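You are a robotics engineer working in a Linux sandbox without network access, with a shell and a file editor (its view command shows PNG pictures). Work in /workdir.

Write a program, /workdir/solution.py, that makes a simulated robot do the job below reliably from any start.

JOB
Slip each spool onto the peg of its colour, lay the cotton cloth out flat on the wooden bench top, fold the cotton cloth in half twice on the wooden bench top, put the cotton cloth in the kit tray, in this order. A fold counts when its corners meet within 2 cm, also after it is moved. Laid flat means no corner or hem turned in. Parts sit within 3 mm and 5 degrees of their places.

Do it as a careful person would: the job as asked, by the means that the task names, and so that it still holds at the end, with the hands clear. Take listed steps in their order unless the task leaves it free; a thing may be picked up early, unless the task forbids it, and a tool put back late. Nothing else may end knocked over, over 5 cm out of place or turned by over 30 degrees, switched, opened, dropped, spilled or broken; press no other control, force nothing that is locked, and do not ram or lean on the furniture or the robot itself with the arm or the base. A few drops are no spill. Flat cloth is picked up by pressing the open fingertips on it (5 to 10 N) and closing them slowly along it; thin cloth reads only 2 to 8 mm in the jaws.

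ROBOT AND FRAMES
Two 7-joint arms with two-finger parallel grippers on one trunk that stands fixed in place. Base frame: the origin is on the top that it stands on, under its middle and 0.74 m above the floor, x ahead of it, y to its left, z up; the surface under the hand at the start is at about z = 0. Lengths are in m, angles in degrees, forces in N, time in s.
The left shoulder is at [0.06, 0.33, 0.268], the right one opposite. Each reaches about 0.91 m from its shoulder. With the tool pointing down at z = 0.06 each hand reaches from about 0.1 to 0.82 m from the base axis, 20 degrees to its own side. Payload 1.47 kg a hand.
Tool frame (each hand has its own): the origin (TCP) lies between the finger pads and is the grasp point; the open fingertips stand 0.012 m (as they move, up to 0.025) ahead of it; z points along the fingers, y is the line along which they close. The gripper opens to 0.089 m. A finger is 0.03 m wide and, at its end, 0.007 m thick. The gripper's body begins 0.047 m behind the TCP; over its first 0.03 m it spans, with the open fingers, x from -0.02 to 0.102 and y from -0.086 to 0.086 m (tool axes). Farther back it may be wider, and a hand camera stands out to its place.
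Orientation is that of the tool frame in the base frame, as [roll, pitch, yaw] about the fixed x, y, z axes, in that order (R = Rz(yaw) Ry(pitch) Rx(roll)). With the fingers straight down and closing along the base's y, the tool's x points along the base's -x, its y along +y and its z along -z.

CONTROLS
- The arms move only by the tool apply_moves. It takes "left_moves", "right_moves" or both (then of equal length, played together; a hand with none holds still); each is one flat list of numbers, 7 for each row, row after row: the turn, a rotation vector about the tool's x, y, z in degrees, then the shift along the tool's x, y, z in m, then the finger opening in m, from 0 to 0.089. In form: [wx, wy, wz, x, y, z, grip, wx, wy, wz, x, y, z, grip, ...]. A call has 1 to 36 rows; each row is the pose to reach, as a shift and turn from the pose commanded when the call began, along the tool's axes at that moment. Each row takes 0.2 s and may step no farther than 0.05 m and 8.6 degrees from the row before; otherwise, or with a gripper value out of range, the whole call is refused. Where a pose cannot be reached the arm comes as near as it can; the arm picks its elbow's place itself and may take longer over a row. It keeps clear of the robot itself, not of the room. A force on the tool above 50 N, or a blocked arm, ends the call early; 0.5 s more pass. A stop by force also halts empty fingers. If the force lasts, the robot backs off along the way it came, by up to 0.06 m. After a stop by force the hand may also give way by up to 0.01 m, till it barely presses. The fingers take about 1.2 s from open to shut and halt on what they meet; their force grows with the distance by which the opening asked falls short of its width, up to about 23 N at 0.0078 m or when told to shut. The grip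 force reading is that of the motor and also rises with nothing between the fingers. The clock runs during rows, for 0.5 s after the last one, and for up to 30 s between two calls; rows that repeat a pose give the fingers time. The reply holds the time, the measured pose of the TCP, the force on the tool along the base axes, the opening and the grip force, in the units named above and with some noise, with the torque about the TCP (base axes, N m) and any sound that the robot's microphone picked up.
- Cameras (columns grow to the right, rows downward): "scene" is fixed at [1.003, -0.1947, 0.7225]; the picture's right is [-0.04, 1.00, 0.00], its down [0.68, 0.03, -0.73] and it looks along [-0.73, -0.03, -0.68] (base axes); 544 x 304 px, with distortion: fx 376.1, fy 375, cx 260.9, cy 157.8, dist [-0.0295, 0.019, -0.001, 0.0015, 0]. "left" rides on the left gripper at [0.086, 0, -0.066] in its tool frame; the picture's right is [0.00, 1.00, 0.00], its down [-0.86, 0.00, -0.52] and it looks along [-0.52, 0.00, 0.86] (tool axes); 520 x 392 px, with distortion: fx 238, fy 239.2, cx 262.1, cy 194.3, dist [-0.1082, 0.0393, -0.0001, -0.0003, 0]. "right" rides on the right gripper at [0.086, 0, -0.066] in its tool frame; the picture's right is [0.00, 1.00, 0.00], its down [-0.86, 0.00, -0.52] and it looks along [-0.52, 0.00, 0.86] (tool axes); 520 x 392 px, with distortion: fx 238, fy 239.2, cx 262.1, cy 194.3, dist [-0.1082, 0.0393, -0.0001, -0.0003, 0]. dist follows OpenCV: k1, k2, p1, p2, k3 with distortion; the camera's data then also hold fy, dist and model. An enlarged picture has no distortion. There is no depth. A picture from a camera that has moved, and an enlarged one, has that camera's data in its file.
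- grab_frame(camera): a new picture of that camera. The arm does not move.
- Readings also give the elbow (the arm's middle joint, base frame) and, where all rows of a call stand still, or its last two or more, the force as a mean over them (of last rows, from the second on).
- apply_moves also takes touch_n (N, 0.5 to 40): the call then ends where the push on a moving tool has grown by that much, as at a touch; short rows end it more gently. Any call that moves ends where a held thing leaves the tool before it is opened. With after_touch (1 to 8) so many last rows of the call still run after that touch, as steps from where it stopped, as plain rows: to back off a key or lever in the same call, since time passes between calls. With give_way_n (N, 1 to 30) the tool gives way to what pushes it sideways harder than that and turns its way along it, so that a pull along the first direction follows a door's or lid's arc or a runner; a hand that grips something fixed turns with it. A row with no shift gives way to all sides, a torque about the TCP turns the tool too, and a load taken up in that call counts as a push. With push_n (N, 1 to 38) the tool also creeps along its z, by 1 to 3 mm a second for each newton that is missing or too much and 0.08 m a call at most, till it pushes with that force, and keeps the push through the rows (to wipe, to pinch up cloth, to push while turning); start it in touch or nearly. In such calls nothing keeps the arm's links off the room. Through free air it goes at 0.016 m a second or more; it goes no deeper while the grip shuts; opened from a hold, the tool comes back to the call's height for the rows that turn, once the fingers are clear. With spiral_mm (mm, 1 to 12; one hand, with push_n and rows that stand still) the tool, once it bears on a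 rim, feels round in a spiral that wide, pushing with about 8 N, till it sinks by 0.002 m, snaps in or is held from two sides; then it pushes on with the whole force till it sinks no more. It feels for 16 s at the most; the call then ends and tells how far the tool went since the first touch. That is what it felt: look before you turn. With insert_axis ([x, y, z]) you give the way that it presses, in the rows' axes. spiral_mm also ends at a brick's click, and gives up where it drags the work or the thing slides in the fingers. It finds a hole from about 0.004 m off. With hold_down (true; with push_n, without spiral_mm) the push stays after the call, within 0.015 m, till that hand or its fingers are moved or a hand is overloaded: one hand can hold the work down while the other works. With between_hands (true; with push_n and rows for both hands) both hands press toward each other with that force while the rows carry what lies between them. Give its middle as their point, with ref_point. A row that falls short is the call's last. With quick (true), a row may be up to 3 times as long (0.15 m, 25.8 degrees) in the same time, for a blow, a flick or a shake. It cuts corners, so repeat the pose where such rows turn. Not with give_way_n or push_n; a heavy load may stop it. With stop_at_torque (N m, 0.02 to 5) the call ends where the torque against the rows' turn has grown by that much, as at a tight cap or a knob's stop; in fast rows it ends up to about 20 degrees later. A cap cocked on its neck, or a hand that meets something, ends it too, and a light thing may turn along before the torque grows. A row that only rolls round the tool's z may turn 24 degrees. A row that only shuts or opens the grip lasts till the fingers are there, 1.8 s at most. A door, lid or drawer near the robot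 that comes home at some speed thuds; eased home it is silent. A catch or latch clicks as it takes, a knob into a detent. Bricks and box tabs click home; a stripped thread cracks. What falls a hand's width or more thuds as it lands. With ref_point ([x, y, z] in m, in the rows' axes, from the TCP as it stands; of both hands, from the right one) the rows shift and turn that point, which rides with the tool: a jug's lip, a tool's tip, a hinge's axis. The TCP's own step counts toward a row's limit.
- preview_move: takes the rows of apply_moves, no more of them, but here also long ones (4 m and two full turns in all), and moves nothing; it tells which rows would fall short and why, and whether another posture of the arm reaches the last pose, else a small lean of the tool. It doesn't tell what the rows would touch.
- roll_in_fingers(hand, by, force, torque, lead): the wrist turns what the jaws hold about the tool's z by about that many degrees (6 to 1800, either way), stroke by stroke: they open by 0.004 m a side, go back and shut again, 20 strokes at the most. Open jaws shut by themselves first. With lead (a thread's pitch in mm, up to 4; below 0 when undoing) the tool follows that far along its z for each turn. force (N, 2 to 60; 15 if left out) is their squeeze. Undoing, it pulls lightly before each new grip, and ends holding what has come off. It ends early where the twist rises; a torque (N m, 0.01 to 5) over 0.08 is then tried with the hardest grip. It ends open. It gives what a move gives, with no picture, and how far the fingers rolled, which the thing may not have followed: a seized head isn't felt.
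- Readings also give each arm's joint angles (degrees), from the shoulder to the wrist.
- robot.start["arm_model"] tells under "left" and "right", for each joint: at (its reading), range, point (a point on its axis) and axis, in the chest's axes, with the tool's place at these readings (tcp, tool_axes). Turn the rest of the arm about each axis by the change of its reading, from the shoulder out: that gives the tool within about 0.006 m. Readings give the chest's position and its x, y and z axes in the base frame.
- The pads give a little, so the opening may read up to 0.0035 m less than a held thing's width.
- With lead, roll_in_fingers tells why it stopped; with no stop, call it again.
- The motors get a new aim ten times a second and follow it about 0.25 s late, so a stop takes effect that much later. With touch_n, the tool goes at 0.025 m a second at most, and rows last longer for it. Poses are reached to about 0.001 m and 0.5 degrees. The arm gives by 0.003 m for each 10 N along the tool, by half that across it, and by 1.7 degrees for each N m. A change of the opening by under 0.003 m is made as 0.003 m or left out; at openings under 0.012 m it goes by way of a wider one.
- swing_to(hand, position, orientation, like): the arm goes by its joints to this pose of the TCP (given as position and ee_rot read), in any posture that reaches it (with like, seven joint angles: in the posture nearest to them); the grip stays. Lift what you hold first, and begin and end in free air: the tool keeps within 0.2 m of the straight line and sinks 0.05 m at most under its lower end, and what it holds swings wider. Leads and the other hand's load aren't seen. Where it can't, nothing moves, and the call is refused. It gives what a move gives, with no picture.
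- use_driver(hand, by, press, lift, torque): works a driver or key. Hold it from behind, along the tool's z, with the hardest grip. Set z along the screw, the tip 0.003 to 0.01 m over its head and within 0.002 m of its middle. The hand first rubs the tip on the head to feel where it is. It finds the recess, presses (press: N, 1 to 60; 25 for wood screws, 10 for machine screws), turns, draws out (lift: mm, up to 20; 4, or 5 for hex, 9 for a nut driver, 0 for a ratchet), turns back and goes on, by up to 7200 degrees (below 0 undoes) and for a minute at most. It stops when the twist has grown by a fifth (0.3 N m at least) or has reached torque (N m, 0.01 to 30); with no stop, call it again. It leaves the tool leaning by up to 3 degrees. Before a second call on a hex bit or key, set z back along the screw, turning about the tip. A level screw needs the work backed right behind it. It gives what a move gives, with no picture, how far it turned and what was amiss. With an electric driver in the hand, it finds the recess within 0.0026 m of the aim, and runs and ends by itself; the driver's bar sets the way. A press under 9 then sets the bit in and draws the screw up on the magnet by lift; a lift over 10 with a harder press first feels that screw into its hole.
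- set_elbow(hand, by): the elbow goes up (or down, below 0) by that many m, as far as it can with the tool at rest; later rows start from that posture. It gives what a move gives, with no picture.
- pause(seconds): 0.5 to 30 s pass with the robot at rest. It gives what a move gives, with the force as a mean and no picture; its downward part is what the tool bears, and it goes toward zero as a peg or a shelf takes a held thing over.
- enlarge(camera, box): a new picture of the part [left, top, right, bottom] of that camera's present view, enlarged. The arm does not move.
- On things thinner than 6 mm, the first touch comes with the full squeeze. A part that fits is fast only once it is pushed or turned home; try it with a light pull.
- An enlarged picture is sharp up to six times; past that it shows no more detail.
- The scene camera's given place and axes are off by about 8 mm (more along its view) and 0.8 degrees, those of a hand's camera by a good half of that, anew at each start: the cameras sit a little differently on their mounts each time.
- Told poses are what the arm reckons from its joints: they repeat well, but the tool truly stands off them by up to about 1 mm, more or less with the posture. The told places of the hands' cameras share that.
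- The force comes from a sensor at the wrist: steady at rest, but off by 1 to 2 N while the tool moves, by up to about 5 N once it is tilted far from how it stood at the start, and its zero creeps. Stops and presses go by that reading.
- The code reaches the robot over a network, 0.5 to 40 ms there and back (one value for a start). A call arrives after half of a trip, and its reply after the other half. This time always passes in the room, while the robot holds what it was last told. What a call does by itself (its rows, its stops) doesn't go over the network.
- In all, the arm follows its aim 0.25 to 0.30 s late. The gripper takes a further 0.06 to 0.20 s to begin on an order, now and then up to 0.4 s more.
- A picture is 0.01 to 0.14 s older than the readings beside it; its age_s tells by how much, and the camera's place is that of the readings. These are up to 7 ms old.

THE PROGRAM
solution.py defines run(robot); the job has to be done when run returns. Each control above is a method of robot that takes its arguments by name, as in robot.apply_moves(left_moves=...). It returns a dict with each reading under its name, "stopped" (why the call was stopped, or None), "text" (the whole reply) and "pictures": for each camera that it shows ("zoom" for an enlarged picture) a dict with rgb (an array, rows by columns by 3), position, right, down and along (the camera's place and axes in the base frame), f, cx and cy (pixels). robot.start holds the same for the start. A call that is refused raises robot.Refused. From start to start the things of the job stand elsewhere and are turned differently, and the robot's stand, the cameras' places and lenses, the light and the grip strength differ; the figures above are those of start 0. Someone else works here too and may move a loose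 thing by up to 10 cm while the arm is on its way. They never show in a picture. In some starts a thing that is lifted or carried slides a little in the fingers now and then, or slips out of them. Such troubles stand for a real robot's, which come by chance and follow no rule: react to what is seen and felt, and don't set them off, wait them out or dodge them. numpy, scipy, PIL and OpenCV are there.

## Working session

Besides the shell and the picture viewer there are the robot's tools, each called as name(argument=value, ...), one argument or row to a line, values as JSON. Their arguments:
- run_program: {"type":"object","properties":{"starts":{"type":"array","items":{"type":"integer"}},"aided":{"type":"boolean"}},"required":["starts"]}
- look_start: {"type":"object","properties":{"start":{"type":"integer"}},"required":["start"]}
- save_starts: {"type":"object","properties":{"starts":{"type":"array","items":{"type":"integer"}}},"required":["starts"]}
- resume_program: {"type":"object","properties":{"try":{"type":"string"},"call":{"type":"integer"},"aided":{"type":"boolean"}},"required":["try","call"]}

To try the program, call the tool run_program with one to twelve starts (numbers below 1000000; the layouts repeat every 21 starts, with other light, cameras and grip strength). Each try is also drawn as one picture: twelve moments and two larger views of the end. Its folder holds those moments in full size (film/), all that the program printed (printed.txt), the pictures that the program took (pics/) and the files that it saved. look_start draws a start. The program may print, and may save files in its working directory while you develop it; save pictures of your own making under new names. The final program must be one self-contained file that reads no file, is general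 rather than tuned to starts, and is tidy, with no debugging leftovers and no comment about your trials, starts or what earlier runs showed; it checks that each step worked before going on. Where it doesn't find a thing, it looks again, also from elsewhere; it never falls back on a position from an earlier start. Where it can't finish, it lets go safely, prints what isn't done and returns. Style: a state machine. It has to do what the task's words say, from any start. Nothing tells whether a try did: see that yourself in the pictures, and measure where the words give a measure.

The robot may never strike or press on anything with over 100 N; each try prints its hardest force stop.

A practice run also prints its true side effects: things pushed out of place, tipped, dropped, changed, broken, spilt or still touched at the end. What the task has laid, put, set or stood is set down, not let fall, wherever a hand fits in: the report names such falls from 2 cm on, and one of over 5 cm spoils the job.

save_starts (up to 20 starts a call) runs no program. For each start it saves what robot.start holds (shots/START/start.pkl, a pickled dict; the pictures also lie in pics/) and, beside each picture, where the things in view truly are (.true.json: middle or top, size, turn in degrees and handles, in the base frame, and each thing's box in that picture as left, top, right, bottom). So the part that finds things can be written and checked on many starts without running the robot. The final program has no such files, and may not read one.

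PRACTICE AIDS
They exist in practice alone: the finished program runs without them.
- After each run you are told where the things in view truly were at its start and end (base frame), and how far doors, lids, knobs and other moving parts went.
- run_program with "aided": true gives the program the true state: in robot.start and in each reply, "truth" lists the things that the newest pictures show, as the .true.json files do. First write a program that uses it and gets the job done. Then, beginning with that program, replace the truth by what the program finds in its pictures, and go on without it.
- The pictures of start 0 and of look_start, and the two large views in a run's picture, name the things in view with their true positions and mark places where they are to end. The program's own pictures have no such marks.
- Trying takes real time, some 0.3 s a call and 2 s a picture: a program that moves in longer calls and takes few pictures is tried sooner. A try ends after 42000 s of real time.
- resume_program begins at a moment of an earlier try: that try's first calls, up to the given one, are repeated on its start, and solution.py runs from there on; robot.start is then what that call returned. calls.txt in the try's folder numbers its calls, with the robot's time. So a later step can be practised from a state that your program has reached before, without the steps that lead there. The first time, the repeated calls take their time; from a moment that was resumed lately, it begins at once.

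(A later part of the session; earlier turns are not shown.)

```bash
cd /workdir; cat src/h_folds.py
```

```text
# ---------------------------------------------------------------- folding and stowing

def ends_of(corners):
    """The rear and the front corners of a rectangle, each as a dict by hand."""
    pairs = min((np.roll(corners, k, axis=0) for k in range(4)), key=lambda c: unit(c[0] + c[1] - c[2] - c[3])[0]).reshape(2, 2, 2)
    return [dict(zip(('right', 'left'), sorted(pair, key=lambda corner: corner[1]))) for pair in pairs]


def middle_of(pair):
    return (pair['left'] + pair['right']) / 2


def sideways(tips, z, heading=90, tilt=52, roll=0, toe=0, **more):
    """Waypoints for tilted hands that point at each other, `heading` running from the right one to the left one.

    Without roll, one finger of each lies above the other, and the cameras are on the side where the held cloth trails.
    Tilt and toe may be given for each hand.
    """
    ways = {}
    for h, tilt, toe in zip(HANDS, np.broadcast_to(tilt, 2), np.broadcast_to(toe, 2)):
        yaw, lean = heading - 90 - SIDE[h] * (roll + toe), tilt * towards(heading - 90 - SIDE[h] * (90 + toe))
        ways[h] = dict(p=[*tips[h], z] - finger_reach(0) * tool_axes(yaw, *lean)[:, 2], yaw=yaw, lean=lean, **more)
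    return ways


def held(span, setting, **more):
    """Waypoints for hands that hold an edge of the cloth between them: its middle, its heading, the roll, two tilts and two toes."""
    x, y, z, heading, roll, *angles = setting
    tips = {h: [x, y] + SIDE[h] * towards(heading) * span / 2 for h in HANDS}
    return sideways(tips, z, heading, angles[:2], roll, angles[2:], grip=0.0, **more)


class Brink:
    """Layers of cloth stay in register if they are clamped by their faces, so their end is slid out over the bench's front edge."""
    STICK_OUT = 0.025
    FINGER_LINE = 0.021
    DEEP = 0.022
    TOE = 6

    def __init__(self, rig, place, fingers):
        self.rig, self.place, self.fingers = rig, place, fingers

    def stick_out(self, corner):
        return corner[0] - self.rig.front

    def ends(self, corners, length):
        """The rear and front corners of a cloth of this length. Those that droop over the edge are placed as if they did not."""
        rear, front = ends_of(corners)
        for h in HANDS:
            if self.stick_out(front[h]) > 0.003:
                front[h] = rear[h] + unit(front[h] - rear[h]) * max(dist(front[h], rear[h]), length + 0.002)
        return rear, front

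    def ready(self, front):
        return all(abs(self.stick_out(corner) - self.STICK_OUT) < 0.0075 for corner in front.values())

    def ideal(self, lane, length):
        """The rear and front corners of a cloth folded to this length, with its end sticking out."""
        x = self.rig.front + self.STICK_OUT
        return [{h: np.array([x - back, lane + SIDE[h] * SIZE / 4]) for h in HANDS} for back in (length, 0)]

    def bring(self, rear, front):
        """Slides the folded cloth till its front end sticks out evenly."""
        end = middle_of(front)
        run = unit(end - middle_of(rear) + dist(end, middle_of(rear)) * perp(unit(front['right'] - front['left'])))
        out, inset = self.stick_out(end), max(0.065, self.stick_out(end) + 0.035)
        spot = end - inset * run
        shift = self.STICK_OUT - out + inset * (run[0] - 1)
        for hand, yaw in itertools.product(HANDS[::-1], (180, 90, 270)):
            way = dict(tip=[*spot, 0.012], yaw=yaw + bearing(run), lean=(0, 0), grip=OPEN)
            if self.fingers.slide({hand: way}, {hand: [dict(by=[shift, 0, 0], yaw=yaw, step=0.006, rows=4)]}):
                self.place.cloth_at = self.place.cloth_at + [shift, 0]
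                return
        raise Trouble('the end of the cloth is out of reach')

    def tips(self, front):
        return {h: np.array([self.rig.front + self.FINGER_LINE, front[h][1] - SIDE[h] * self.DEEP]) for h in HANDS}

    def stages(self, front):
        """The waypoints for clamping these corners: hover, slip the fingers over them, shut."""
        def at(out, aside, z, grip, **more):
            return sideways({h: tip + [out, SIDE[h] * aside] for h, tip in self.tips(front).items()}, z, toe=self.TOE, grip=grip, **more)

        enter = in_turn(at(0.015, 0.035, -0.005, 0.07), at(0, 0.03, -0.005, 0.07, step=0.01), at(0, 0, -0.005, 0.07, step=0.012))
        return at(0.03, 0.05, 0.073, 0.07), enter, in_turn(at(0, 0, 0.003, 0.03, rows=5), at(0, 0, 0.003, 0.0))

    def clamp(self, front, *stages):
        """Clamps these corners, if the stages can follow. Returns whether it did."""
        rig = self.rig
        hover, enter, shut = self.stages(front)
        if not rig.reach(hover, enter, shut, *stages):
            return False
        try:
            rig.go(enter)
            self.fingers.carry(shut)
        except Trouble:
            rig.move(in_turn({h: dict(grip=0.07) for h in HANDS}, {h: enter[h][0] for h in HANDS}, hover))
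            raise
        return True

    def allows(self, front, *stages):
        hover, *more = self.stages(front)
        state = self.rig.stance(hover)
        return bool(state and self.rig.can(*more, *stages, state=state))

    @staticmethod
    def release(heading, grip, out, up):
        """Opens the fingers and draws the lower ones out from under the cloth."""
        return {h: [dict(grip=grip), dict(by=[*(out * SIDE[h] * towards(heading)), up], step=0.01), dict(by=[0, 0, 0.065])] for h in HANDS}


class Folding:
    """The two folds."""
    DRAW_DOWN = [(0.235, 0.195, 0), (0.145, 0.168, 0), (0.085, 0.125, 3), (0.015, 0.048, 10), (0, 0.028, 10)]
    TURN_OVER = [(0.06, 0.02), (0.2, 0.065), (0.35, 0.114), (0.5, 0.162), (0.56, 0.162), (0.7, 0.117), (0.82, 0.079), (0.94, 0.04), (1, 0.017)]

    def __init__(self, rig, place, fingers, brink):
        self.rig, self.place, self.fingers, self.brink = rig, place, fingers, brink

    def first(self, corners):
        """Pinches the cloth up along its middle line and draws the hanging halves onto the bench, to lie square to its front edge.

        If it can be done, the front half goes underneath: its corners curl downwards and so do not catch on the bench.
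        """
        rig, fingers = self.rig, self.fingers
        middles = (corners + np.roll(corners, 1, axis=0)) / 2
        lines = sorted(((middles[k], middles[k - 2]) for k in range(4)), key=lambda ends: (ends[0] - ends[1]) @ [1, -2])
        lanes = list(itertools.islice(filter(self.workable, self.place.lanes(SIZE + 0.012, SIZE / 4 + 0.01)), 3))
        off = both(dict(grip=0.02), dict(by=[0, 0.035, 0.008], rows=3), dict(z=0.12, lean=(0, 0), ease=True))
        for left, right in lines[:3]:
            across, middle, span = unit(left - right), (left + right) / 2, dist(left, right) - 0.032
            heading = bearing(across) % 360
            stances = fingers.stances({h: fingers.grips(h, middle + SIDE[h] * across * span / 2, heading + 90, 0.045) for h in HANDS})
            for lane, ways in itertools.product(lanes, stances):
                centre = np.array([rig.front - 0.012 - SIZE / 2, lane])
                lift, lay = self.draw_down(middle, heading, span - 0.003, {h: ways[h]['yaw'] - heading for h in HANDS}, centre)
                if rig.reach(fingers.hover(ways), fingers.descent(ways), lift, lay, off):
                    fingers.pinch(ways, {h: -0.004 * SIDE[h] * across for h in HANDS})
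                    fingers.carry(lift)
                    fingers.carry(lay)
                    rig.move(off)
                    self.place.cloth_at = centre
                    return
        raise Trouble('there is no way to make the first fold')

    def draw_down(self, middle, heading, span, yaws, centre):
        """One stage that lifts the middle line and turns it square to the front edge, and one that lays the halves down to the left."""
        def at(to_go):
            return centre + [0, SIZE / 4 - 0.01 - to_go]

        start, top = at(self.DRAW_DOWN[0][0]), self.DRAW_DOWN[0][1] + 0.015
        lift = [abreast(middle + (start - middle) * share ** 2, heading + (180 - heading) * share, span, top, yaws, grip=0.0, step=0.028, ease=True)
                for share in np.linspace(0, 1, 2 + int(abs(180 - heading) / 15))]
        lay = [abreast(at(to_go), 180, span, z, yaws, lean=(0, -lean), step=0.022, ease=True, rows=1 if k else 5)
               for k, (to_go, z, lean) in enumerate(self.DRAW_DOWN)]
        return in_turn(*lift), in_turn(*lay)

    def workable(self, lane):
        """Whether the second fold can be made in this lane, even if the cloth lies a little off."""
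        ends = (self.brink.ideal(lane + off, SIZE) for off in (-0.012, 0.012))
        return all(any(self.brink.allows(front, *stages) for stages in self.turn_overs(rear, front)) for rear, front in ends)

    def turn_overs(self, rear, front):
        """Ways to turn the clamped end over onto the rear end and let go of it."""
        brink = self.brink
        first = brink.tips(front)
        last = {h: rear[h] + [brink.stick_out(front[h]) - brink.FINGER_LINE + 0.001, -SIDE[h] * (brink.DEEP + 0.003)] for h in HANDS}
        for tilt in (48, 42, 36):
            path = [sideways({h: first[h] + k * (last[h] - first[h]) for h in HANDS}, z, tilt=52 + 12 * np.sin(np.pi * k) + (tilt - 52) * k,
                             roll=180 * k, toe=brink.TOE * (1 - k), grip=0.0, step=0.018) for k, z in self.TURN_OVER]
            yield in_turn(*path), brink.release(90, 0.012, 0.035, 0.013)

    def second(self, rear, front):
        for path, release in self.turn_overs(rear, front):
            if self.brink.clamp(front, path, release):
                self.fingers.carry(path)
                self.rig.move(release)
                self.place.cloth_at = middle_of(rear) + [SIZE / 4, 0]
                return
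        raise Trouble('there is no way to make the second fold')


class Stowing:
    """Turns the folded cloth so that its open end sticks out, clamps all layers there, and lays it in the tray."""
    LIFT = [(0.01, 0.02, 8, 52, Brink.TOE), (0.08, 0.11, 50, 58, 0), (0.15, 0.19, 90, 60, 0)]
    LAY = [(0.19, 0.24), (0.19, 0.18), (0.14, 0.16), (0.08, 0.11), (0.02, 0.052), (0, 0.025)]
    LAG = 13

    def __init__(self, rig, place, fingers, brink):
        self.rig, self.place, self.fingers, self.brink = rig, place, fingers, brink

    def workable(self, lane):
        front = self.brink.ideal(lane, SIZE / 2)[1]
        return any(self.brink.allows(front, *stages) for stages in self.journeys(front))

    def turn_round(self, rear, front):
        rig, centre = self.rig, (middle_of(rear) + middle_of(front)) / 2
        askew = bearing(middle_of(front) - middle_of(rear))
        end = rig.front - SIZE / 4 - 0.005
        for lane in filter(self.workable, self.place.lanes(0.29, 0.13, centre[1])[:12:3]):
            pivot = np.array([rig.front - 0.155, lane])
            for hand, sense in itertools.product(HANDS[::-1], (1, -1)):
                yaw = 90 * round(rig.arm[hand].azimuth(pivot) / 90) + 180 - 90 * sense
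                way = dict(tip=[*centre, 0.014], yaw=yaw + askew, lean=(0, 0), grip=OPEN)
                path = [dict(by=[*(pivot - centre), 0], yaw=yaw, step=0.009), *(dict(yaw=yaw + sense * (turn + self.LAG), rows=10) for turn in (55, 118, 180)),
                        dict(by=[end - pivot[0], 0, 0], step=0.008)]
                if self.fingers.slide({hand: way}, {hand: path}):
                    self.place.cloth_at = np.array([end, lane])
                    return
        raise Trouble('there is no way to turn the folded cloth round')

    def layings(self, span):
        """Ways to lay the hanging cloth in the large compartment, the squarest first, as the first and the last setting of the hands."""
        rig, tray, (run, height) = self.rig, self.place.tray, self.LAY[0]
        square = (bearing(tray.along) - 45) % 90 + 45
        headings = sorted((abs(askew) / 6 + abs(axis + askew - 90) / 30, axis + askew)
                          for axis in (square - 90, square, square + 90) for askew in (0, 8, -8, 15, -15))
        for (_, heading), (roll, rolled) in itertools.product(headings[:7], ((140, 180), (90, 0))):
            start, end = (tray.bay + (SIZE / 4 - to_go) * towards(heading - 90 + rolled) for to_go in (run, 0))
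            lasts = (np.array([*end, self.LAY[-1][1], heading, rolled, left, right, 0, 0]) for right in (24, 32, 42) for left in (46, 34))
            for last in itertools.islice((last for last in lasts if rig.stance(held(span, last), spare=0.004)), 4):
                left, right = last[5:7]
                firsts = (np.array([*start, height, heading, roll, *angles])
                          for angles in ((left, right, 0, 0), (left, 50, 0, 20), (left, 40, 0, -25), (left, 55, 0, -45), (60, 50, 30, 20)))
                for first in itertools.islice((first for first in firsts if rig.stance(held(span, first), spare=0.01)), 2):
                    yield first, last

    def journeys(self, front):
        """Ways to carry the clamped cloth to the tray, lay it down and let go of it."""
        tips, (run, height) = self.brink.tips(front), self.LAY[0]
        (x, y), span = middle_of(tips), dist(*tips.values()) - 0.003
        lift = [[x - back, y, z, 90, roll, tilt, tilt, toe, toe] for back, z, roll, tilt, toe in self.LIFT]
        for first, last in self.layings(span):
            top = np.array([*lift[-1][:2], height, 90, first[4], 52, 52, 0, 0])
            over = [top + np.r_[[k] * 5, [min(2 * k, 1)] * 4] * (first - top) for k in np.linspace(0, 1, 5)]
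            lay = [last + to_go / run * (first - last) for to_go, _ in self.LAY]
            for setting, (_, z) in zip(lay, self.LAY):
                setting[2] = z
            yield (in_turn(*(held(span, setting, step=0.021) for setting in lift + over)),
                   in_turn(*(held(span, setting, step=0.016, rows=1 if k else 6) for k, setting in enumerate(lay))),
                   self.brink.release(last[3], 0.018, 0.027, 0.027))

    def stow(self, front):
        for journey, lay, release in self.journeys(front):
            if self.brink.clamp(front, journey, lay, release):
                self.fingers.carry(journey)
                self.place.cloth_at = self.place.tray.bay
                self.fingers.carry(lay)
                self.rig.move(release)
                return
        raise Trouble('there is no way to carry the cloth to the tray')
```

```bash
cd /workdir; python3 dev/seq.py 035 32 26 24 29 37 27 2>&1 | cut -c1-400 | head -150; cat dev/hooks.py 2>/dev/null | head -120; ls dev
```

```text
24 M M [73:0.21] L180(0.11,0.2 H0.13,304) [91:0.33] h [104:0.45] L180(0.96,0.72 H0.31,318) [122:0.68] h [135:0.98] L0(0.86,0.9 H0.31,325) [153:0.81] h [166:1.0] L0(0.95,0.89 H0.31,333) [184:0.82] h [197:1.0] L0(0.09,0.93 H0.31,314) [215:0.77] h [228:1.0] L180(0.93,0.9 H0.32,326) [246:0.72] h [259:0.95] L0(0.96,0.95 H0.31,334) [277:0.83] h [290:1.0] F1 t 584.0 real 4764 

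26 M M [75:0.23] !<no safe path> [99:0.29] L0(0.45,0.0 H0.08,219) [118:0.41] h [131:0.61] L180(0.94,0.0 H0.15,325) [149:0.36] L180(0.08,0.14 H0.06,297) [168:0.34] h [181:0.33] L0(0.01,0.3 H0.05,318) [199:0.36] L0(0.02,0.04 H0.03,313) [217:0.3] L0(0.0,0.0 H0.02,297) [236:0.29] L0(0.0,0.0 H0.02,306) t 477.1 real 4752 

27 M M [73:0.24] L0(0.21,0.89 H0.27,315) [92:0.63] h [105:0.98] F1 [121:0.52/16] b [128:0.52/16] F2 [142:0.27/10] R [152:0.26/12] b [159:0.25/18] STOW [175:0.23/10] L0(0.89,0.73 H0.16,185) [194:0.2] L180(0.38,0.62 H0.07,234) [213:0.27] h [227:0.28] L180(0.68,0.58 H0.31,272) [246:0.74] h [259:0.99] F1 t 531.2 real 4677 

29 M M [73:0.27] !<the cloth slipped out of the fingers> [100:0.2] h [114:0.21] L180(0.65,0.32 H0.12,219) [137:0.15] L180(0.01,0.0 H0.04,312) [155:0.26] h [169:0.3] L180(0.78,0.36 H0.26,327) [187:0.66] h [200:0.98] h [213:0.99] L0(0.89,0.91 H0.27,330) [231:0.8] h [244:0.99] h [257:0.99] L0(0.86,0.89 H0.29,323) [275:0.82] h t 517.2 real 4511 

32 M M [73:0.22] L180(0.06,0.0 H0.24,177) [119:0.33] !<the fingers did not get hold of the cloth> [167:0.33] !<the fingers did not get hold of the cloth> [215:0.33] !<the fingers did not get hold of the cloth> [263:0.33] !<the fingers did not get hold of the cloth> [314:0.33] !<the fingers did not get hold of the cloth> [365:0.33] !<the fingers did not get hold of the cloth> [416:0.33] !<the finge

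37 M M [70:0.26] L0(0.59,0.01 H0.30,301) [89:0.76] h [102:0.98] F1 [118:0.5/11] b [125:0.5/11] F2 [139:0.26/10] R [148:0.26/11] b [155:0.25/10] STOW [169:0.23/12] !<the cloth slipped out of the fingers> [208:0.14] L0(0.01,0.22 H0.10,164) [227:0.2] h [240:0.23] L180(0.59,0.0 H0.08,205) t 496.7 real 4503 



# ---- development hooks (not part of the final program)
import os, pickle, time, traceback
START = int(os.getcwd().split('start')[-1].split('_')[0])
_LOG = open('log.txt', 'w')
def log(*a): print(' '.join(map(str, a)).replace('np.float64', '').replace('np.', ''), file=_LOG, flush=True)
def print(*a, **k):
    import builtins
    builtins.print(*a, **(k or dict(file=_LOG, flush=True)))
def mm(x): return np.round(np.asarray(x, float) * 1000).astype(int).tolist()
class Dev: t = 0; n = 0; truth = None; t0 = time.time(); tag = ''; job = None; why = None; cloth = None
def tcloth(): return Dev.cloth
def tspread():
    c = np.array(Dev.cloth['own_corners']); d = sorted(dist(a, b) for i, a in enumerate(c) for b in c[:i]); return mm([d[1], d[-1]])
def show(tag=''):
    c = tcloth()
    if c: log('TRUE', tag, 'call', Dev.n, mm(c['own_corners']), 'open', c['lies_open'], 'top', c['top_z'], 'spread', tspread())
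_call = Rig.call
def _logged(self, control, **kw):
    r = _call(self, control, **kw)
    Dev.n += 1
    if r.get('truth'):
        Dev.truth = r['truth']; Dev.cloth = next((t for t in Dev.truth if 'cloth' in t['name'] and 'own_corners' in t), Dev.cloth)
    if 'left_position' in r and not r.get('pictures'):
        opt = ' '.join(f'{k}={v}' for k, v in kw.items() if k not in ('left_moves', 'right_moves', 'like', 'position', 'orientation', 'hand', 'insert_axis'))
        Dev.t = r['time_s']
        for h in HANDS:
            if h + '_moves' in kw or kw.get('hand') == h:
                log(f"  [{Dev.n}] t={r['time_s']} {h[0]}{' swing' * (control == 'swing_to')} p={self.position(h).round(4).tolist()} o={[round(x) for x in self.pose(h)[3:6]]} F={r[h+'_force']} w={self.width(h)} gf={r[h+'_gripper_force']} j={[round(x) for x in self.joints(h)]} {opt} {'STOP '+r['stopped'][:110] if r['stopped'] else ''}")
        if 'spiral_mm' in kw: log('   TEXT', r.get('text', '')[-300:].replace('\n', ' '))
    return r
Rig.call = _logged
_view = Eyes._view
def _view2(self, hand, picture):
    v = _view(self, hand, picture)
    if type(self.rig.robot).__name__ != 'Fake' or os.environ.get('KEEP'):
        pickle.dump(dict(pic=picture, cam=hand, truth=Dev.truth, wood=v.wood, fix=self.fix[hand], r={k: x for k, x in self.rig.now.items() if k not in ('pictures', 'truth', 'text', 'arm_model')}), open(f"k{Dev.n:03d}_{Dev.tag}_{hand}.pkl", 'wb'))
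    return v
Eyes._view = _view2
def explain(rig,balls):
    R=Arm.RADII; out={}
    D=spatial.distance.cdist(balls['left'],balls['right'])-R[:,None]-R; out['arms%s'%(tuple(int(i) for i in np.unravel_index(D.argmin(),D.shape)),)]=D.min()
    out['rack']=(np.linalg.norm(np.maximum(balls['right'][:,:2]-[rig.RACK_FRONT,rig.right_edge-0.015],0),axis=1)-R).min()
    for h,own in balls.items():
        h=h[0]; out[h+'wall']=(own[:,0]-R).min()-rig.REAR_LIMIT
        out[h+'bench']=(np.linalg.norm(np.maximum(own[Arm.PALM,::2]-[rig.front,0],0),axis=1)-R[Arm.PALM]).min()
        out[h+'sway']=rig.ELBOW_SWAY-abs((own[5,:2]-own[2,:2])@perp(unit(own[11,:2]-own[2,:2])))
        D=spatial.distance.cdist(own,rig.things[:,:3])-R[:,None]-rig.things[:,3]; i,j=np.unravel_index(D.argmin(),D.shape); out[f"{h}{i}{'pole' if j<len(Rig.POLE) else 'spool' if j>=len(rig.things)-4 else 'rim'}"]=D.min()
        out[h+'self']=(np.linalg.norm(own[Arm.HAND,None]-own[:3],axis=2)-R[Arm.HAND,None]-R[:3]).min()+0.015
    k=min(out,key=out.get); return f'{k}{out[k]*1000:.0f}'
class Lazy:
    def __init__(s, *a): s.a = a
    def __repr__(s): return explain(*s.a)
_inv, _gap = Arm.inverse, Rig.gap
def _inv2(self, q, position, rot, **k):
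    r = _inv(self, q, position, rot, **k)
    if r is None: Dev.why = f'IK{self.hand[0]}{mm(position)}{np.round(q).astype(int).tolist()}'.replace(' ', '')
    return r
def _gap2(self, balls):
    v = _gap(self, balls)
    if v < 0:
        Dev.why = Lazy(self, dict(balls))
    return v
Arm.inverse, Rig.gap = _inv2, _gap2
def _state(name):
    f = getattr(Job, name)
    def g(self):
        Dev.job = self; Dev.tag = name + (str(self.folds) if name == 'inspect' else ''); c0 = time.process_time()
        log('STATE', name, 't', Dev.t, 'real', round(time.time() - Dev.t0))
        if name in globals().get('STOP_AT', ()) or time.time() - Dev.t0 > globals().get('MAX_REAL', 5400): return 'end'
        try:
            r = f(self)
        except Trouble as e:
            log('TROUBLE', e, [f'{x.name}:{x.lineno}' for x in traceback.extract_tb(e.__traceback__)[1:]], Dev.why); show('trouble'); raise
        except Exception:
            log('CRASH', traceback.format_exc()); raise
        if name == 'survey':
            p = self.place; log('SURVEY', 'front', mm(self.rig.front), 'right', mm(self.rig.right_edge), 'tray', mm(p.tray.centre), 'cloth', mm(p.cloth_at), {h: (mm(x[:3]), np.degrees(x[3:]).round(2).tolist()) for h, x in p.eyes.fix.items()})
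        if name == 'mount_spools': log('SPOOLS', [(mm(t['centre']), t['tilt']) for t in Dev.truth or [] if 'spool' in t['name']], 'filled', self.place.tray.filled, 'pegs', mm(list(self.place.tray.pegs.values())))
        if name == 'feel_edge': log('FRONT', round(self.rig.front, 4))
        if name == 'inspect':
            c = self.cloth; fr = c.frame()
            log('SEEN', Dev.tag, 'area', round(c.area / SIZE ** 2, 3), 'cut', int(c.cut.sum()), fr and ('corners', mm(fr[0]), 'sides', mm(np.linalg.norm(fr[0] - np.roll(fr[0], 1, 0), axis=1)), 'gaps', mm(fr[1])), '->', r); show(Dev.tag)
        if time.process_time() - c0 > 5: log('  cpu', round(time.process_time() - c0))
        return r
    setattr(Job, name, g)
for _n in Job.LIMITS: _state(_n)
def _trace(cls, name, say):
    f = getattr(cls, name)
    def g(self, *a, **k):
        try: r = f(self, *a, **k)
        except Trouble: log(name.upper(), 'failed', say(self, None, *a, **k)); raise
        log(name.upper(), say(self, r, *a, **k)); return r
    setattr(cls, name, g)
_w = lambda s: [(s.rig.width(h), s.rig.now[h + '_gripper_force']) for h in HANDS]
_trace(Fingers, 'pinch', lambda s, r, ways, d: ({h: (mm(w['tip'][:2]), round(w['yaw']), np.round(w['lean']).tolist()) for h, w in ways.items()}, _w(s)))
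_trace(Spreading, 'lay_by', lambda s, r, facing, ends: (r, facing, [(mm(ends[h][0].place), round(ends[h][0].clean, 2)) for h in HANDS], mm(s.place.cloth_at) if r else str(Dev.why)))
_trace(Spreading, 'draw', lambda s, r, c, f, t: (r, mm(c.place), round(c.clean, 2), mm(t)))
_trace(Brink, 'clamp', lambda s, r, front, *a: (r, {h: mm(x) for h, x in front.items()}, _w(s)) if r is not False else (r, Dev.why))
_trace(Folding, 'first', lambda s, r, *a: mm(s.place.cloth_at))
_trace(Stowing, 'stow', lambda s, r, *a: (mm(s.place.tray.bay), round(bearing(s.place.tray.along)), s.rig.pose('left')[3:6].round().tolist()))
_trace(Spools, 'slip_on', lambda s, r, peg, tilt: (r, np.round(peg * 1000, 1).tolist(), tilt, round(s.height(), 4)))
_share = hanging_depth
def hanging_depth(view, left, right):
    v = _share(view, left, right); log('HANG', round(v, 3), 'span', mm(dist(left, right))); show('hang')
    pickle.dump(dict(pic=view.picture, cam='scene', truth=Dev.truth, wood=view.wood, tips=(left, right), r={}), open(f'k{Dev.n:03d}_hang_scene.pkl', 'wb')); return v
a_arms_old.txt
b_sight_old.txt
build.sh
dry.py
dryall.sh
e1.py
e10.py
e11.py
e12.py
e13.py
e14.py
e15.py
e16.py
e17.py
e18.py
e19.py
e2.py
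e20.py
e21.py
e22.py
e23.py
e24.py
e25.py
e26.py
e3.py
e4.py
e5.py
e6.py
e7.py
e8.py
e9.py
fake.py
fake_old.py
geo.py
hang.py
hang1.py
hang2.py
hemdata.py
hemfit.py
hemshow.py
hooks.py
hooks_old.py
kin.py
kinO.py
kinS.py
kinT.py
kinU.py
kinV.py
lay.py
lays.py
lib0.py
lib12.py
m1.png
m2.png
mont.py
nospools.py
notch.py
off.py
offs.py
resume.py
search2.py
search3.py
seq.py
sheet.py
spr.py
spr2.py
stopafter.py
sum.py
t1.py
t2.py
t3.py
t4.py
t5.py
t_cal.py
tags.py
top.py
trace.py
try.py
v.png
v1.png
vis.py
why.py
why2.py
world.py
x.py
zc.py
```

```bash
cd /workdir; sed -n '/STATE spread/,$p' runs/035_start32/log.txt | head -45 | cut -c1-330; echo ------; sed -n '/STATE spread/,$p' runs/035_start26/log.txt | head -45 | cut -c1-330; ls runs/035_start32 | head -30; cat dev/top.py
```

```text
STATE spread t 113.4 real 531
LAY_BY (False, 180, [([385, -165], 0.0), ([212, -336], 0.27)], 'arms(14, 12)-21')
LAY_BY (False, 0, [([234, -171], 0.06), ([389, -290], 0.03)], 'rack-3')
  [74] t=117.9 r swing p=[0.2855, -0.3113, 0.16] o=[167, -20, 3] F=[-0.1, -0.1, 0.1] w=0.0889 gf=0.0 j=[1, -27, 1, 152, 4, 74, 13]  
  [75] t=119.2 r swing p=[0.2258, -0.3162, 0.1603] o=[166, -31, 3] F=[0.1, 0.2, -0.3] w=0.0889 gf=0.0 j=[0, -28, 0, 155, 3, 85, 13]  
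  [76] t=122.2 l swing p=[0.2475, -0.1096, 0.1603] o=[135, 0, 0] F=[0.1, 0.6, 0.0] w=0.0889 gf=0.1 j=[62, 6, 5, 121, -1, 53, 22]  
  [77] t=123.4 l p=[0.2716, -0.1665, 0.0978] o=[135, 0, 0] F=[0.1, 0.4, 0.1] w=0.0502 gf=0.0 j=[65, 22, 2, 110, -1, 47, 22]  
  [77] t=123.4 r p=[0.2855, -0.3117, 0.0994] o=[166, -12, 3] F=[-0.3, -0.1, -0.4] w=0.0505 gf=0.3 j=[1, -27, 1, 164, 4, 56, 12]  
  [78] t=125.4 l p=[0.2697, -0.1663, 0.0306] o=[135, 0, 0] F=[0.2, 0.7, 0.0] w=0.0502 gf=0.1 j=[65, 29, 2, 112, -2, 38, 23]  
  [78] t=125.4 r p=[0.2859, -0.312, 0.0334] o=[166, -11, 3] F=[0.0, -0.1, 1.1] w=0.0505 gf=0.5 j=[2, -14, 1, 168, 6, 37, 11]  
  [79] t=132.0 l p=[0.2709, -0.1688, 0.0265] o=[135, 0, 0] F=[-0.2, 0.0, 6.8] w=0.0027 gf=27.4 j=[65, 30, 2, 112, -2, 38, 23] push_n=7 
  [79] t=132.0 r p=[0.2869, -0.311, 0.0305] o=[167, -11, 3] F=[-0.4, -0.8, 7.8] w=0.0065 gf=7.8 j=[2, -13, 1, 168, 6, 36, 11] push_n=7 
  [80] t=133.0 l p=[0.27, -0.1653, 0.0347] o=[135, 0, 0] F=[-0.1, 0.3, 0.0] w=0.0023 gf=28.0 j=[65, 29, 2, 112, -2, 39, 23]  
  [80] t=133.0 r p=[0.2847, -0.3117, 0.0414] o=[167, -11, 3] F=[0.2, 0.4, -0.2] w=0.0049 gf=2.9 j=[2, -16, 1, 168, 6, 39, 11]  
PINCH ({'left': ([271, -166], 135, [-0.0, 0.0]), 'right': ([281, -310], 166, [-12.0, 3.0])}, [(0.0023, 28.0), (0.0049, 2.9)])
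  [81] t=136.0 l p=[0.3471, -0.0352, 0.3756] o=[90, 0, -1] F=[0.5, -10.1, -1.1] w=0.0023 gf=28.0 j=[51, -2, 1, 96, 0, 86, -39]  
  [81] t=136.0 r p=[0.3484, -0.2177, 0.3766] o=[91, -11, 3] F=[-0.6, 11.0, 0.7] w=0.0027 gf=27.9 j=[-12, -25, 20, 114, 13, 101, 97]  
  [82] t=137.0 l p=[0.3472, -0.0357, 0.3765] o=[90, 0, -1] F=[0.2, -4.9, -0.5] w=0.0023 gf=28.2 j=[50, -2, 1, 95, 0, 86, -39] touch_n=1.2 STOP stopped in row 1 (left hand): the force on the tool changed by as much as was asked; the commanded pose now li
  [83] t=138.1 l p=[0.3477, -0.0328, 0.3762] o=[90, 0, 0] F=[0.3, -4.5, -0.4] w=0.0023 gf=28.2 j=[50, -2, 1, 95, 0, 87, -39] touch_n=2.5 STOP stopped in row 1 (left hand): the force on the tool changed by as much as was asked; the commanded pose now li
HANG 0.24 span 177
TRUE hang call 84 [[289, -170, 318], [297, -216, 157], [383, -71, 104], [327, -13, 349]] open 0.15 top 0.38 spread [168, 281]
  [85] t=144.7 l p=[0.64, 0.0279, 0.034] o=[90, 22, 0] F=[0.5, -4.4, -0.2] w=0.0023 gf=28.5 j=[38, 40, -10, 102, -15, 20, -46]  
  [85] t=144.7 r p=[0.6386, -0.1483, 0.033] o=[90, 22, 0] F=[-0.4, 5.0, 1.0] w=0.0027 gf=28.1 j=[-5, 36, 23, 111, -55, 22, 150]  
  [86] t=148.7 l p=[0.6522, 0.0312, 0.1076] o=[90, 22, 0] F=[0.2, 0.9, -0.2] w=0.0304 gf=0.1 j=[35, 33, -8, 99, -14, 29, -49]  
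  [86] t=148.7 r p=[0.6506, -0.1531, 0.1077] o=[90, 22, 0] F=[0.4, 0.2, 0.4] w=0.0304 gf=0.0 j=[-10, 29, 30, 110, -43, 29, 139]  
LAY_BY (True, 180, [([234, -171], 0.06), ([303, -347], 0.0)], [470, -60])
STATE inspect t 148.7 real 1109
  [87] t=149.8 r p=[0.6506, -0.1537, 0.1602] o=[90, 22, 0] F=[-0.1, 0.1, 0.5] w=0.0304 gf=0.1 j=[-15, 24, 36, 109, -37, 35, 134]  
  [88] t=150.8 l p=[0.653, 0.0309, 0.1592] o=[90, 22, 0] F=[0.2, 0.5, 0.0] w=0.0304 gf=0.0 j=[35, 29, -7, 96, -13, 36, -51]  
  [89] t=152.6 l swing p=[0.478, 0.3668, 0.2706] o=[-175, 0, 0] F=[0.0, 0.5, -0.1] w=0.0304 gf=0.0 j=[-5, -11, 0, 122, 0, 69, 0]  
  [90] t=155.1 r swing p=[0.4074, -0.0603, 0.4424] o=[-180, 17, 0] F=[-0.3, -0.1, 0.0] w=0.0304 gf=0.1 j=[42, -15, 1, 102, -11, 81, 44]  
  [91] t=156.5 l p=[0.4785, 0.3669, 0.2694] o=[-175, 0, 0] F=[0.1, 0.7, -0.2] w=0.0889 gf=0.2 j=[-5, -11, 0, 122, 0, 69, 0]  
  [91] t=156.5 r p=[0.4077, -0.0594, 0.4423] o=[-180, 17, 0] F=[0.0, 0.0, -0.1] w=0.0889 gf=0.0 j=[42, -15, 2, 101, -12, 82, 44]  
  [93] t=159.2 l swing p=[0.4502, 0.4, 0.2802] o=[110, 0, 0] F=[0.3, 0.8, -0.2] w=0.0889 gf=0.0 j=[-8, -16, -2, 125, 0, 71, -80]  
  [94] t=162.4 r swing p=[0.4498, -0.4003, 0.2799] o=[-110, 0, 0] F=[0.0, 0.1, -0.1] w=0.0889 gf=0.2 j=[-9, -16, -1, 124, 0, 71, -80]  
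  [97] t=165.2 l swing p=[0.45, 0.2799, 0.4002] o=[180, -4, 2] F=[0.0, 0.7, 0.0] w=0.0889 gf=0.0 j=[6, -11, 2, 100, -1, 95, 8]  
  [98] t=167.7 r swing p=[0.4498, -0.28, 0.4] o=[180, -4, -2] F=[-0.2, -0.2, -0.4] w=0.0889 gf=0.1 j=[7, -11, 1, 100, -1, 96, 8]  
  [101] t=170.2 l swing p=[0.4803, 0.1797, 0.2804] o=[-110, 0, 0] F=[0.2, 1.0, 0.0] w=0.0889 gf=0.1 j=[13, -6, 6, 115, 1, 71, 89]  
  [102] t=172.6 r swing p=[0.4796, -0.1796, 0.2801] o=[110, 0, 0] F=[0.2, -0.5, 0.3] w=0.0889 gf=0.1 j=[14, -6, 5, 115, 1, 71, 89]  
  [105] t=178.8 l swing p=[0.4499, 0.3994, 0.2804] o=[110, 0, 0] F=[0.0, 1.0, -0.1] w=0.0889 gf=0.0 j=[-9, -16, -1, 125, 0, 71, -80]  
  [106] t=182.9 r swing p=[0.4496, -0.4, 0.2797] o=[-110, 0, 0] F=[0.4, 0.0, -0.1] w=0.0889 gf=0.2 j=[-6, -16, -3, 125, -1, 71, -79]  
  [109] t=185.6 l swing p=[0.4494, 0.2796, 0.4008] o=[-180, -4, 2] F=[-0.1, 0.9, 0.0] w=0.0889 gf=0.1 j=[7, -11, 2, 100, -1, 96, 8]  
  [110] t=188.2 r swing p=[0.4501, -0.2798, 0.3998] o=[-180, -4, -3] F=[0.0, 0.0, -0.2] w=0.0889 gf=0.1 j=[7, -11, 1, 100, -2, 96, 8]  
  [113] t=190.9 l p=[0.4804, 0.1796, 0.2802] o=[-110, 0, 0] F=[0.1, 1.1, 0.3] w=0.0889 gf=0.1 j=[6, -6, 13, 115, 1, 71, 88]  
  [113] t=190.9 r p=[0.48, -0.1796, 0.2808] o=[110, 0, 0] F=[0.4, -0.1, -0.3] w=0.0889 gf=0.1 j=[6, -6, 13, 115, 2, 71, 89]  
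------
STATE spread t 121.8 real 550
  [76] t=125.3 l p=[0.2092, -0.2219, 0.1011] o=[112, 9, -22] F=[0.5, -0.7, -0.1] w=0.0497 gf=0.1 j=[76, 18, -1, 126, -10, 12, 17]  
  [76] t=125.3 r p=[0.2625, -0.3483, 0.1005] o=[-163, -17, -4] F=[0.5, -0.8, -0.3] w=0.05 gf=0.1 j=[0, -28, -1, 164, -5, 61, -15]  
  [77] t=126.5 l p=[0.212, -0.2213, 0.034] o=[112, 9, -22] F=[0.4, -0.2, -0.1] w=0.0497 gf=0.1 j=[78, 28, -4, 126, -13, 2, 19]  
  [77] t=126.5 r p=[0.26, -0.3466, 0.0331] o=[-163, -12, -3] F=[0.3, 0.1, 1.0] w=0.0504 gf=0.1 j=[-1, -19, -2, 172, -7, 38, -14]  
  [78] t=133.0 l p=[0.2147, -0.2284, 0.0302] o=[112, 9, -23] F=[1.2, -1.1, 7.0] w=0.0049 gf=7.3 j=[78, 29, -5, 124, -13, 2, 19] push_n=7 
  [78] t=133.0 r p=[0.261, -0.3468, 0.0302] o=[-163, -12, -3] F=[0.9, 1.3, 8.1] w=0.0036 gf=27.6 j=[-1, -18, -2, 173, -7, 37, -14] push_n=7 
  [79] t=134.6 l p=[0.2133, -0.2265, 0.0377] o=[112, 9, -23] F=[0.3, -1.3, -0.4] w=0.0023 gf=27.2 j=[78, 28, -4, 125, -13, 3, 19]  
  [79] t=134.6 r p=[0.2591, -0.347, 0.0411] o=[-163, -12, -3] F=[0.4, 0.8, -0.1] w=0.0029 gf=28.5 j=[-1, -22, -2, 172, -6, 41, -14]  
PINCH ({'left': ([215, -230], 112, [9.0, -22.0]), 'right': ([256, -349], 197, [-11.0, -4.0])}, [(0.0023, 27.2), (0.0029, 28.5)])
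  [80] t=138.4 l p=[0.345, -0.0417, 0.376] o=[89, 9, -23] F=[-0.4, -21.6, -0.9] w=0.0023 gf=28.3 j=[61, -20, -10, 121, 5, 55, -42]  
  [80] t=138.4 r p=[0.3473, -0.2136, 0.3763] o=[91, -17, -2] F=[1.3, 20.9, 0.3] w=0.0029 gf=27.5 j=[-15, -19, 27, 108, 10, 107, 100]  
  [81] t=139.3 l p=[0.3426, -0.0425, 0.3763] o=[89, 9, -24] F=[0.0, -8.3, -0.7] w=0.0023 gf=27.9 j=[61, -21, -10, 122, 5, 55, -42] touch_n=1.2 STOP stopped in row 1 (left hand): the force on the tool changed by as much as was asked; the commanded pose now li
  [82] t=140.5 l p=[0.3419, -0.0397, 0.3758] o=[89, 8, -24] F=[0.2, -6.9, -0.6] w=0.0023 gf=28.0 j=[61, -21, -10, 122, 6, 55, -43] touch_n=2.5 STOP stopped in row 1 (left hand): the force on the tool changed by as much as was asked; the commanded pose now li
HANG 0.189 span 157
TRUE hang call 83 [[281, -188, 330], [303, -258, 261], [364, -202, 120], [311, -16, 316]] open 0.15 top 0.376 spread [164, 275]
LAY_BY failed (None, 180, [([176, -214], 0.15), ([294, -368], 0.0)], 'arms(21, 20)-15')
TROUBLE no safe path ['spread:1742', 'spread:1317', '<genexpr>:1317', 'g:1889', 'lay_by:1363', 'carry:1243', 'go:338', 'move:310'] arms(21, 20)-15
TRUE trouble call 83 [[281, -188, 330], [303, -258, 261], [364, -202, 120], [311, -16, 316]] open 0.15 top 0.376 spread [164, 275]
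spread: no safe path
  [84] t=143.2 l p=[0.4343, 0.0235, 0.0826] o=[89, 8, -24] F=[0.0, -7.4, -0.8] w=0.0023 gf=28.0 j=[59, 10, -19, 138, 57, 18, -103]  
  [84] t=143.2 r p=[0.4373, -0.143, 0.0811] o=[91, -17, -1] F=[0.9, 6.4, 0.7] w=0.0029 gf=27.9 j=[-9, 18, 34, 122, -4, 59, 117]  
  [85] t=145.7 l p=[0.4346, 0.0229, 0.0369] o=[89, 8, -24] F=[0.1, -7.1, 0.9] w=0.0023 gf=27.8 j=[58, 18, -17, 135, 74, 17, -119] touch_n=5 
  [85] t=145.7 r p=[0.4375, -0.1432, 0.0366] o=[91, -17, -1] F=[0.6, 6.9, 2.7] w=0.0029 gf=28.5 j=[-7, 24, 32, 123, -8, 53, 118] touch_n=5 
  [86] t=148.5 l p=[0.4336, 0.0198, 0.0384] o=[88, 8, -24] F=[0.6, -0.4, -0.2] w=0.0203 gf=0.0 j=[58, 18, -17, 135, 75, 18, -120]  
  [86] t=148.5 r p=[0.4383, -0.1394, 0.0392] o=[91, -17, -1] F=[0.3, -0.1, 0.1] w=0.0196 gf=0.1 j=[-7, 24, 32, 123, -7, 53, 118]  
  [87] t=150.1 l p=[0.4305, 0.0431, 0.0709] o=[89, 9, -23] F=[0.4, -0.6, -0.3] w=0.0203 gf=0.1 j=[60, 10, -21, 140, 62, 18, -109]  
  [88] t=150.8 r p=[0.4486, -0.1472, 0.0717] o=[91, -17, -1] F=[0.5, -0.3, 0.2] w=0.02 gf=0.1 j=[-8, 21, 32, 120, -6, 59, 117]  
  [89] t=151.8 l p=[0.4298, 0.0433, 0.1196] o=[89, 9, -23] F=[0.2, -0.7, -0.1] w=0.0203 gf=0.0 j=[61, 1, -24, 143, 41, 20, -91]  
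  [90] t=152.9 r p=[0.4482, -0.1467, 0.1207] o=[91, -17, -1] F=[0.4, -0.3, -0.1] w=0.02 gf=0.0 j=[-8, 15, 33, 118, -2, 66, 115]  
STATE inspect t 152.9 real 1104
  [91] t=153.9 r p=[0.449, -0.147, 0.1594] o=[91, -17, -1] F=[0.5, -0.1, -0.2] w=0.02 gf=0.1 j=[-9, 11, 33, 115, 0, 72, 114]  
  [92] t=154.7 l p=[0.4304, 0.0432, 0.1605] o=[89, 9, -23] F=[0.2, -0.4, -0.5] w=0.0203 gf=0.1 j=[59, -6, -24, 142, 28, 25, -79]  
  [93] t=156.9 l swing p=[0.479, 0.367, 0.2699] o=[-175, 0, 0] F=[0.4, -0.3, -0.1] w=0.0203 gf=0.1 j=[-5, -11, 0, 122, 0, 69, 0]  
  [94] t=159.9 r swing p=[0.4129, -0.2505, 0.477] o=[-167, -8, -2] F=[0.2, -0.4, -0.4] w=0.02 gf=0.0 j=[8, -8, 4, 82, 0, 114, -1]  
  [95] t=161.2 l p=[0.4782, 0.3672, 0.2703] o=[-175, 0, 0] F=[0.4, -0.1, 0.1] w=0.0884 gf=0.2 j=[-4, -11, 0, 122, 0, 69, 0]  
  [95] t=161.2 r p=[0.4139, -0.2504, 0.4772] o=[-167, -8, -2] F=[0.2, -0.3, 0.0] w=0.0884 gf=0.0 j=[8, -8, 4, 82, 0, 114, 0]  
  [97] t=162.8 r swing p=[0.4254, -0.105, 0.4526] o=[-149, 7, 4] F=[0.1, -0.2, 0.2] w=0.0884 gf=0.1 j=[30, -12, 1, 95, 0, 89, 0]  
SEEN inspect0 area 0.276 cut 0 ('corners', [[521, -169], [565, -20], [437, 89], [343, -198]], 'sides', [180, 155, 168, 302], 'gaps', [1, 21, 19, 46]) -> spread
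TRUE inspect0 call 99 [[357, -118, 1], [400, -210, 1], [446, -139, 1], [424, 54, 1]] open 0.29 top 0.047 spread [91, 265]
STATE spread t 162.8 real 1138
  [100] t=168.1 r swing p=[0.484, -0.1487, 0.1604] o=[39, 0, 0] F=[0.2, -0.2, 0.4] w=0.0884 gf=0.0 j=[19, 3, 4, 125, 0, 52, 164]  
  [101] t=170.4 l swing p=[0.4258, 0.043, 0.1607] o=[172, 0, 0] F=[0.3, 0.0, 0.1] w=0.0884 gf=0.1 j=[35, 4, 3, 124, 0, 52, 30]  
  [102] t=172.2 l p=[0.4261, 0.0414, 0.0973] o=[172, 0, 0] F=[0.1, 0.1, 0.1] w=0.05 gf=0.1 j=[35, 10, 3, 128, -1, 42, 31]  
  [102] t=172.2 r p=[0.4836, -0.1484, 0.0983] o=[39, 0, 0] F=[0.2, -0.3, -0.1] w=0.0504 gf=0.1 j=[19, 9, 4, 129, -1, 42, 165]  
calls.txt
film
film.png
k003_survey_left.pkl
k004_survey_right.pkl
k007_survey_left.pkl
k008_survey_right.pkl
k011_survey_left.pkl
k012_survey_right.pkl
k014_survey_left.pkl
k015_survey_right.pkl
k018_mount_spools_left.pkl
k020_mount_spools_left.pkl
k025_mount_spools_left.pkl
k031_mount_spools_left.pkl
k036_mount_spools_left.pkl
k043_mount_spools_left.pkl
k048_mount_spools_left.pkl
k054_mount_spools_left.pkl
k059_mount_spools_left.pkl
k066_mount_spools_left.pkl
k072_inspect0_right.pkl
k073_inspect0_left.pkl
k084_hang_scene.pkl
k092_inspect0_right.pkl
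k095_inspect0_left.pkl
k096_inspect0_right.pkl
k099_inspect0_left.pkl
k100_inspect0_right.pkl
k103_inspect0_left.pkl
# top.py RUN cols scale start:call ...   rectified top views (x up, y left) with true corners
from vis import *
run,cols,sc=sys.argv[1],int(sys.argv[2]),float(sys.argv[3]); ims=[]; half=float(os.environ.get('HALF',0.23))
for a in sys.argv[4:]:
    s,k=a.split(':'); f=glob.glob(f'/workdir/runs/{run}_start{s}/k{int(k):03d}_*.pkl')[0]; v=load(f)
    c=[t for t in v.truth if 'own_corners' in t][0]; C=np.array(c['own_corners']); mid=(C[:,:2].min(0)+C[:,:2].max(0))/2 if c['lies_open']>0.7 else np.array(c['centre'][:2])
    ch=Chart(mid,half,half/230,-90); im=show(v.sample(ch.points,0.003)[0])[::-1].copy()
    for i,p in enumerate(C):
        q=ch.pixel(p[:2]); q=(int(q[0]),int(im.shape[0]-1-q[1])); cv2.circle(im,q,3,(255,0,0),-1); cv2.putText(im,f'{i} z{round(p[2]*1000)}',(q[0]-14,q[1]-6),0,0.42,(200,0,0),1)
    cv2.putText(im,f"{a} open {c['lies_open']} top {c['top_z']}",(3,13),0,0.5,(0,0,0),1); ims.append(im)
montage(ims,cols,sc)
```

```bash
cd /workdir/dev; which gcc cc g++ clang tcc; python3 -c "import numba" ; python3 -c "import mujoco"; for s in 24 26 27 29 31 32 34 35 37 39 40 62; do echo -n "$s:$(ls ../runs/035_start$s | grep inspect0 | head -3 | cut -c2-4 | tr '\n' ',') "; done; echo; cat spr2.py; cat seq.py
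```

```text
24:072,073,090, 26:074,075,096, 27:072,073,091, 29:072,073,097, 31:073,074,092, 32:072,073,092, 34:074,075,094, 35:072,073,090, 37:069,070,088, 39:087,088,106, 40:072,073,090, 62:082,083,101, 
# spr2.py run start:call ...  replays the choice of `spread` on saved views
import os; os.environ['OMP_NUM_THREADS']=os.environ['OPENBLAS_NUM_THREADS']='1'
import sys,time; sys.path.insert(0,'/workdir/dev')
from fake import *
import vis
ns=load(8,'/workdir/dev/try.py'); globals().update({k:v for k,v in ns.items() if k not in ("print","__name__")})
def setup(run,s,k):
    n=int(s)%21; f=Fake(n,ns); job=Dev.job=Job(f); rig=job.rig; w=f.w; rig.right_edge=w['right']; rig.front=w['front']
    tray=job.place.tray=Tray(np.array(f.pegs),list(COLOURS),w['tray']-np.mean(f.pegs,0)); rig.things=np.vstack([Rig.POLE,tray.balls()])
    v=vis.load(glob.glob(f'/workdir/runs/{run}_start{s}/k{int(k):03d}_*.pkl')[0]); c=[t for t in v.truth if 'own_corners' in t][0]
    for h in HANDS:
        q=v.r[h+'_joint angles']; f._set(h,v.r[h+'_position'],Rotation.from_euler('xyz',v.r[h+'_ee_rot'],degrees=True).as_matrix(),q)
    rig.now=dict(f.r); cloth=Cloth(v,np.array(c['centre'][:2]),0.35); job.place.cloth_at=cloth.centre; Dev.tag='spread'
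    return job,cloth,np.array(c['own_corners'])
if __name__=='__main__':
  for a in sys.argv[2:]:
    job,cloth,C=setup(sys.argv[1],*a.rstrip('L').split(':')); sp=job.spreading; sp.laid=a.endswith('L'); t=time.time(); n0=len(open('log.txt').readlines())
    try: sp.spread(cloth,0); r=''
    except Trouble as e: r=e
    out=[]
    for l in open('log.txt').readlines()[n0:]:
        if l.startswith('LAY_BY ('):
            m=eval(l[7:]); e=[np.linalg.norm(C[:,:2]*1000-x[0],axis=1) for x in m[2]]
            out.append(f"{'OK' if m[0] else 'no'}{m[1]}"+str([(x[0],x[1],f'c{k.argmin()}+{k.min():.0f}') for x,k in zip(m[2],e)]).replace("'",'').replace(' ','')+('' if m[0] else m[3][:16]))
        if l.startswith('DRAW (True'): out.append(l.strip())
    print(a,round(time.time()-t),'s',*out,r,flush=True)
import sys,glob,re
run=sys.argv[1]; starts=sys.argv[2:]
for d in sorted(glob.glob(f'/workdir/runs/{run}_start*'),key=lambda d:int(d.split('start')[-1])):
    s=d.split('start')[-1]
    if starts and s not in starts: continue
    out=[];hang=''
    for l in open(d+'/log.txt'):
        w=l.split()
        if l.startswith('TRUE inspect'): out.append(f"[{w[3]}:{l.split('open')[1].split()[0]}"+(f"/{l.split('spread')[1].strip(' []'+chr(10)).split(', ')[w[1][-1]=='2']}" if w[1][-1]!='0' else '')+']')
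        elif l.startswith('HANG'): hang=f' H{float(w[1]):.2f},{w[3]}'
        elif l.startswith('LAY_BY (True'):
            m=eval(l[7:]); out.append(f"L{m[1]}({m[2][0][1]},{m[2][1][1]}{hang})")
        elif l.startswith('DRAW (True'): out.append(f"d({eval(l[5:])[2]})")
        elif l.startswith('TROUBLE'): out.append('!<'+l[8:].split(' [')[0][:45]+'>')
        elif l.startswith('CRASH'): out.append('CRASH')
        elif l.startswith('STATE') and w[1] not in ('inspect','spread','survey','feel_edge'): out.append(dict(haul='h',fold_once='F1',bring_out='b',fold_twice='F2',turn_round='R',stow='STOW',finish='FIN',mount_spools='M').get(w[1],w[1]))
    last=[l for l in open(d+'/log.txt') if l.startswith('STATE')][-1].split()
    print(s,' '.join(out),'t',last[3],'real',last[5],'\n')which: no gcc in (/usr/local/sbin:/usr/local/bin:/usr/sbin:/usr/bin:/sbin:/bin)
which: no cc in (/usr/local/sbin:/usr/local/bin:/usr/sbin:/usr/bin:/sbin:/bin)
which: no g++ in (/usr/local/sbin:/usr/local/bin:/usr/sbin:/usr/bin:/sbin:/bin)
which: no clang in (/usr/local/sbin:/usr/local/bin:/usr/sbin:/usr/bin:/sbin:/bin)
which: no tcc in (/usr/local/sbin:/usr/local/bin:/usr/sbin:/usr/bin:/sbin:/bin)
Traceback (most recent call last):
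  File "<string>", line 1, in <module>
    import numba
ModuleNotFoundError: No module named 'numba'
```

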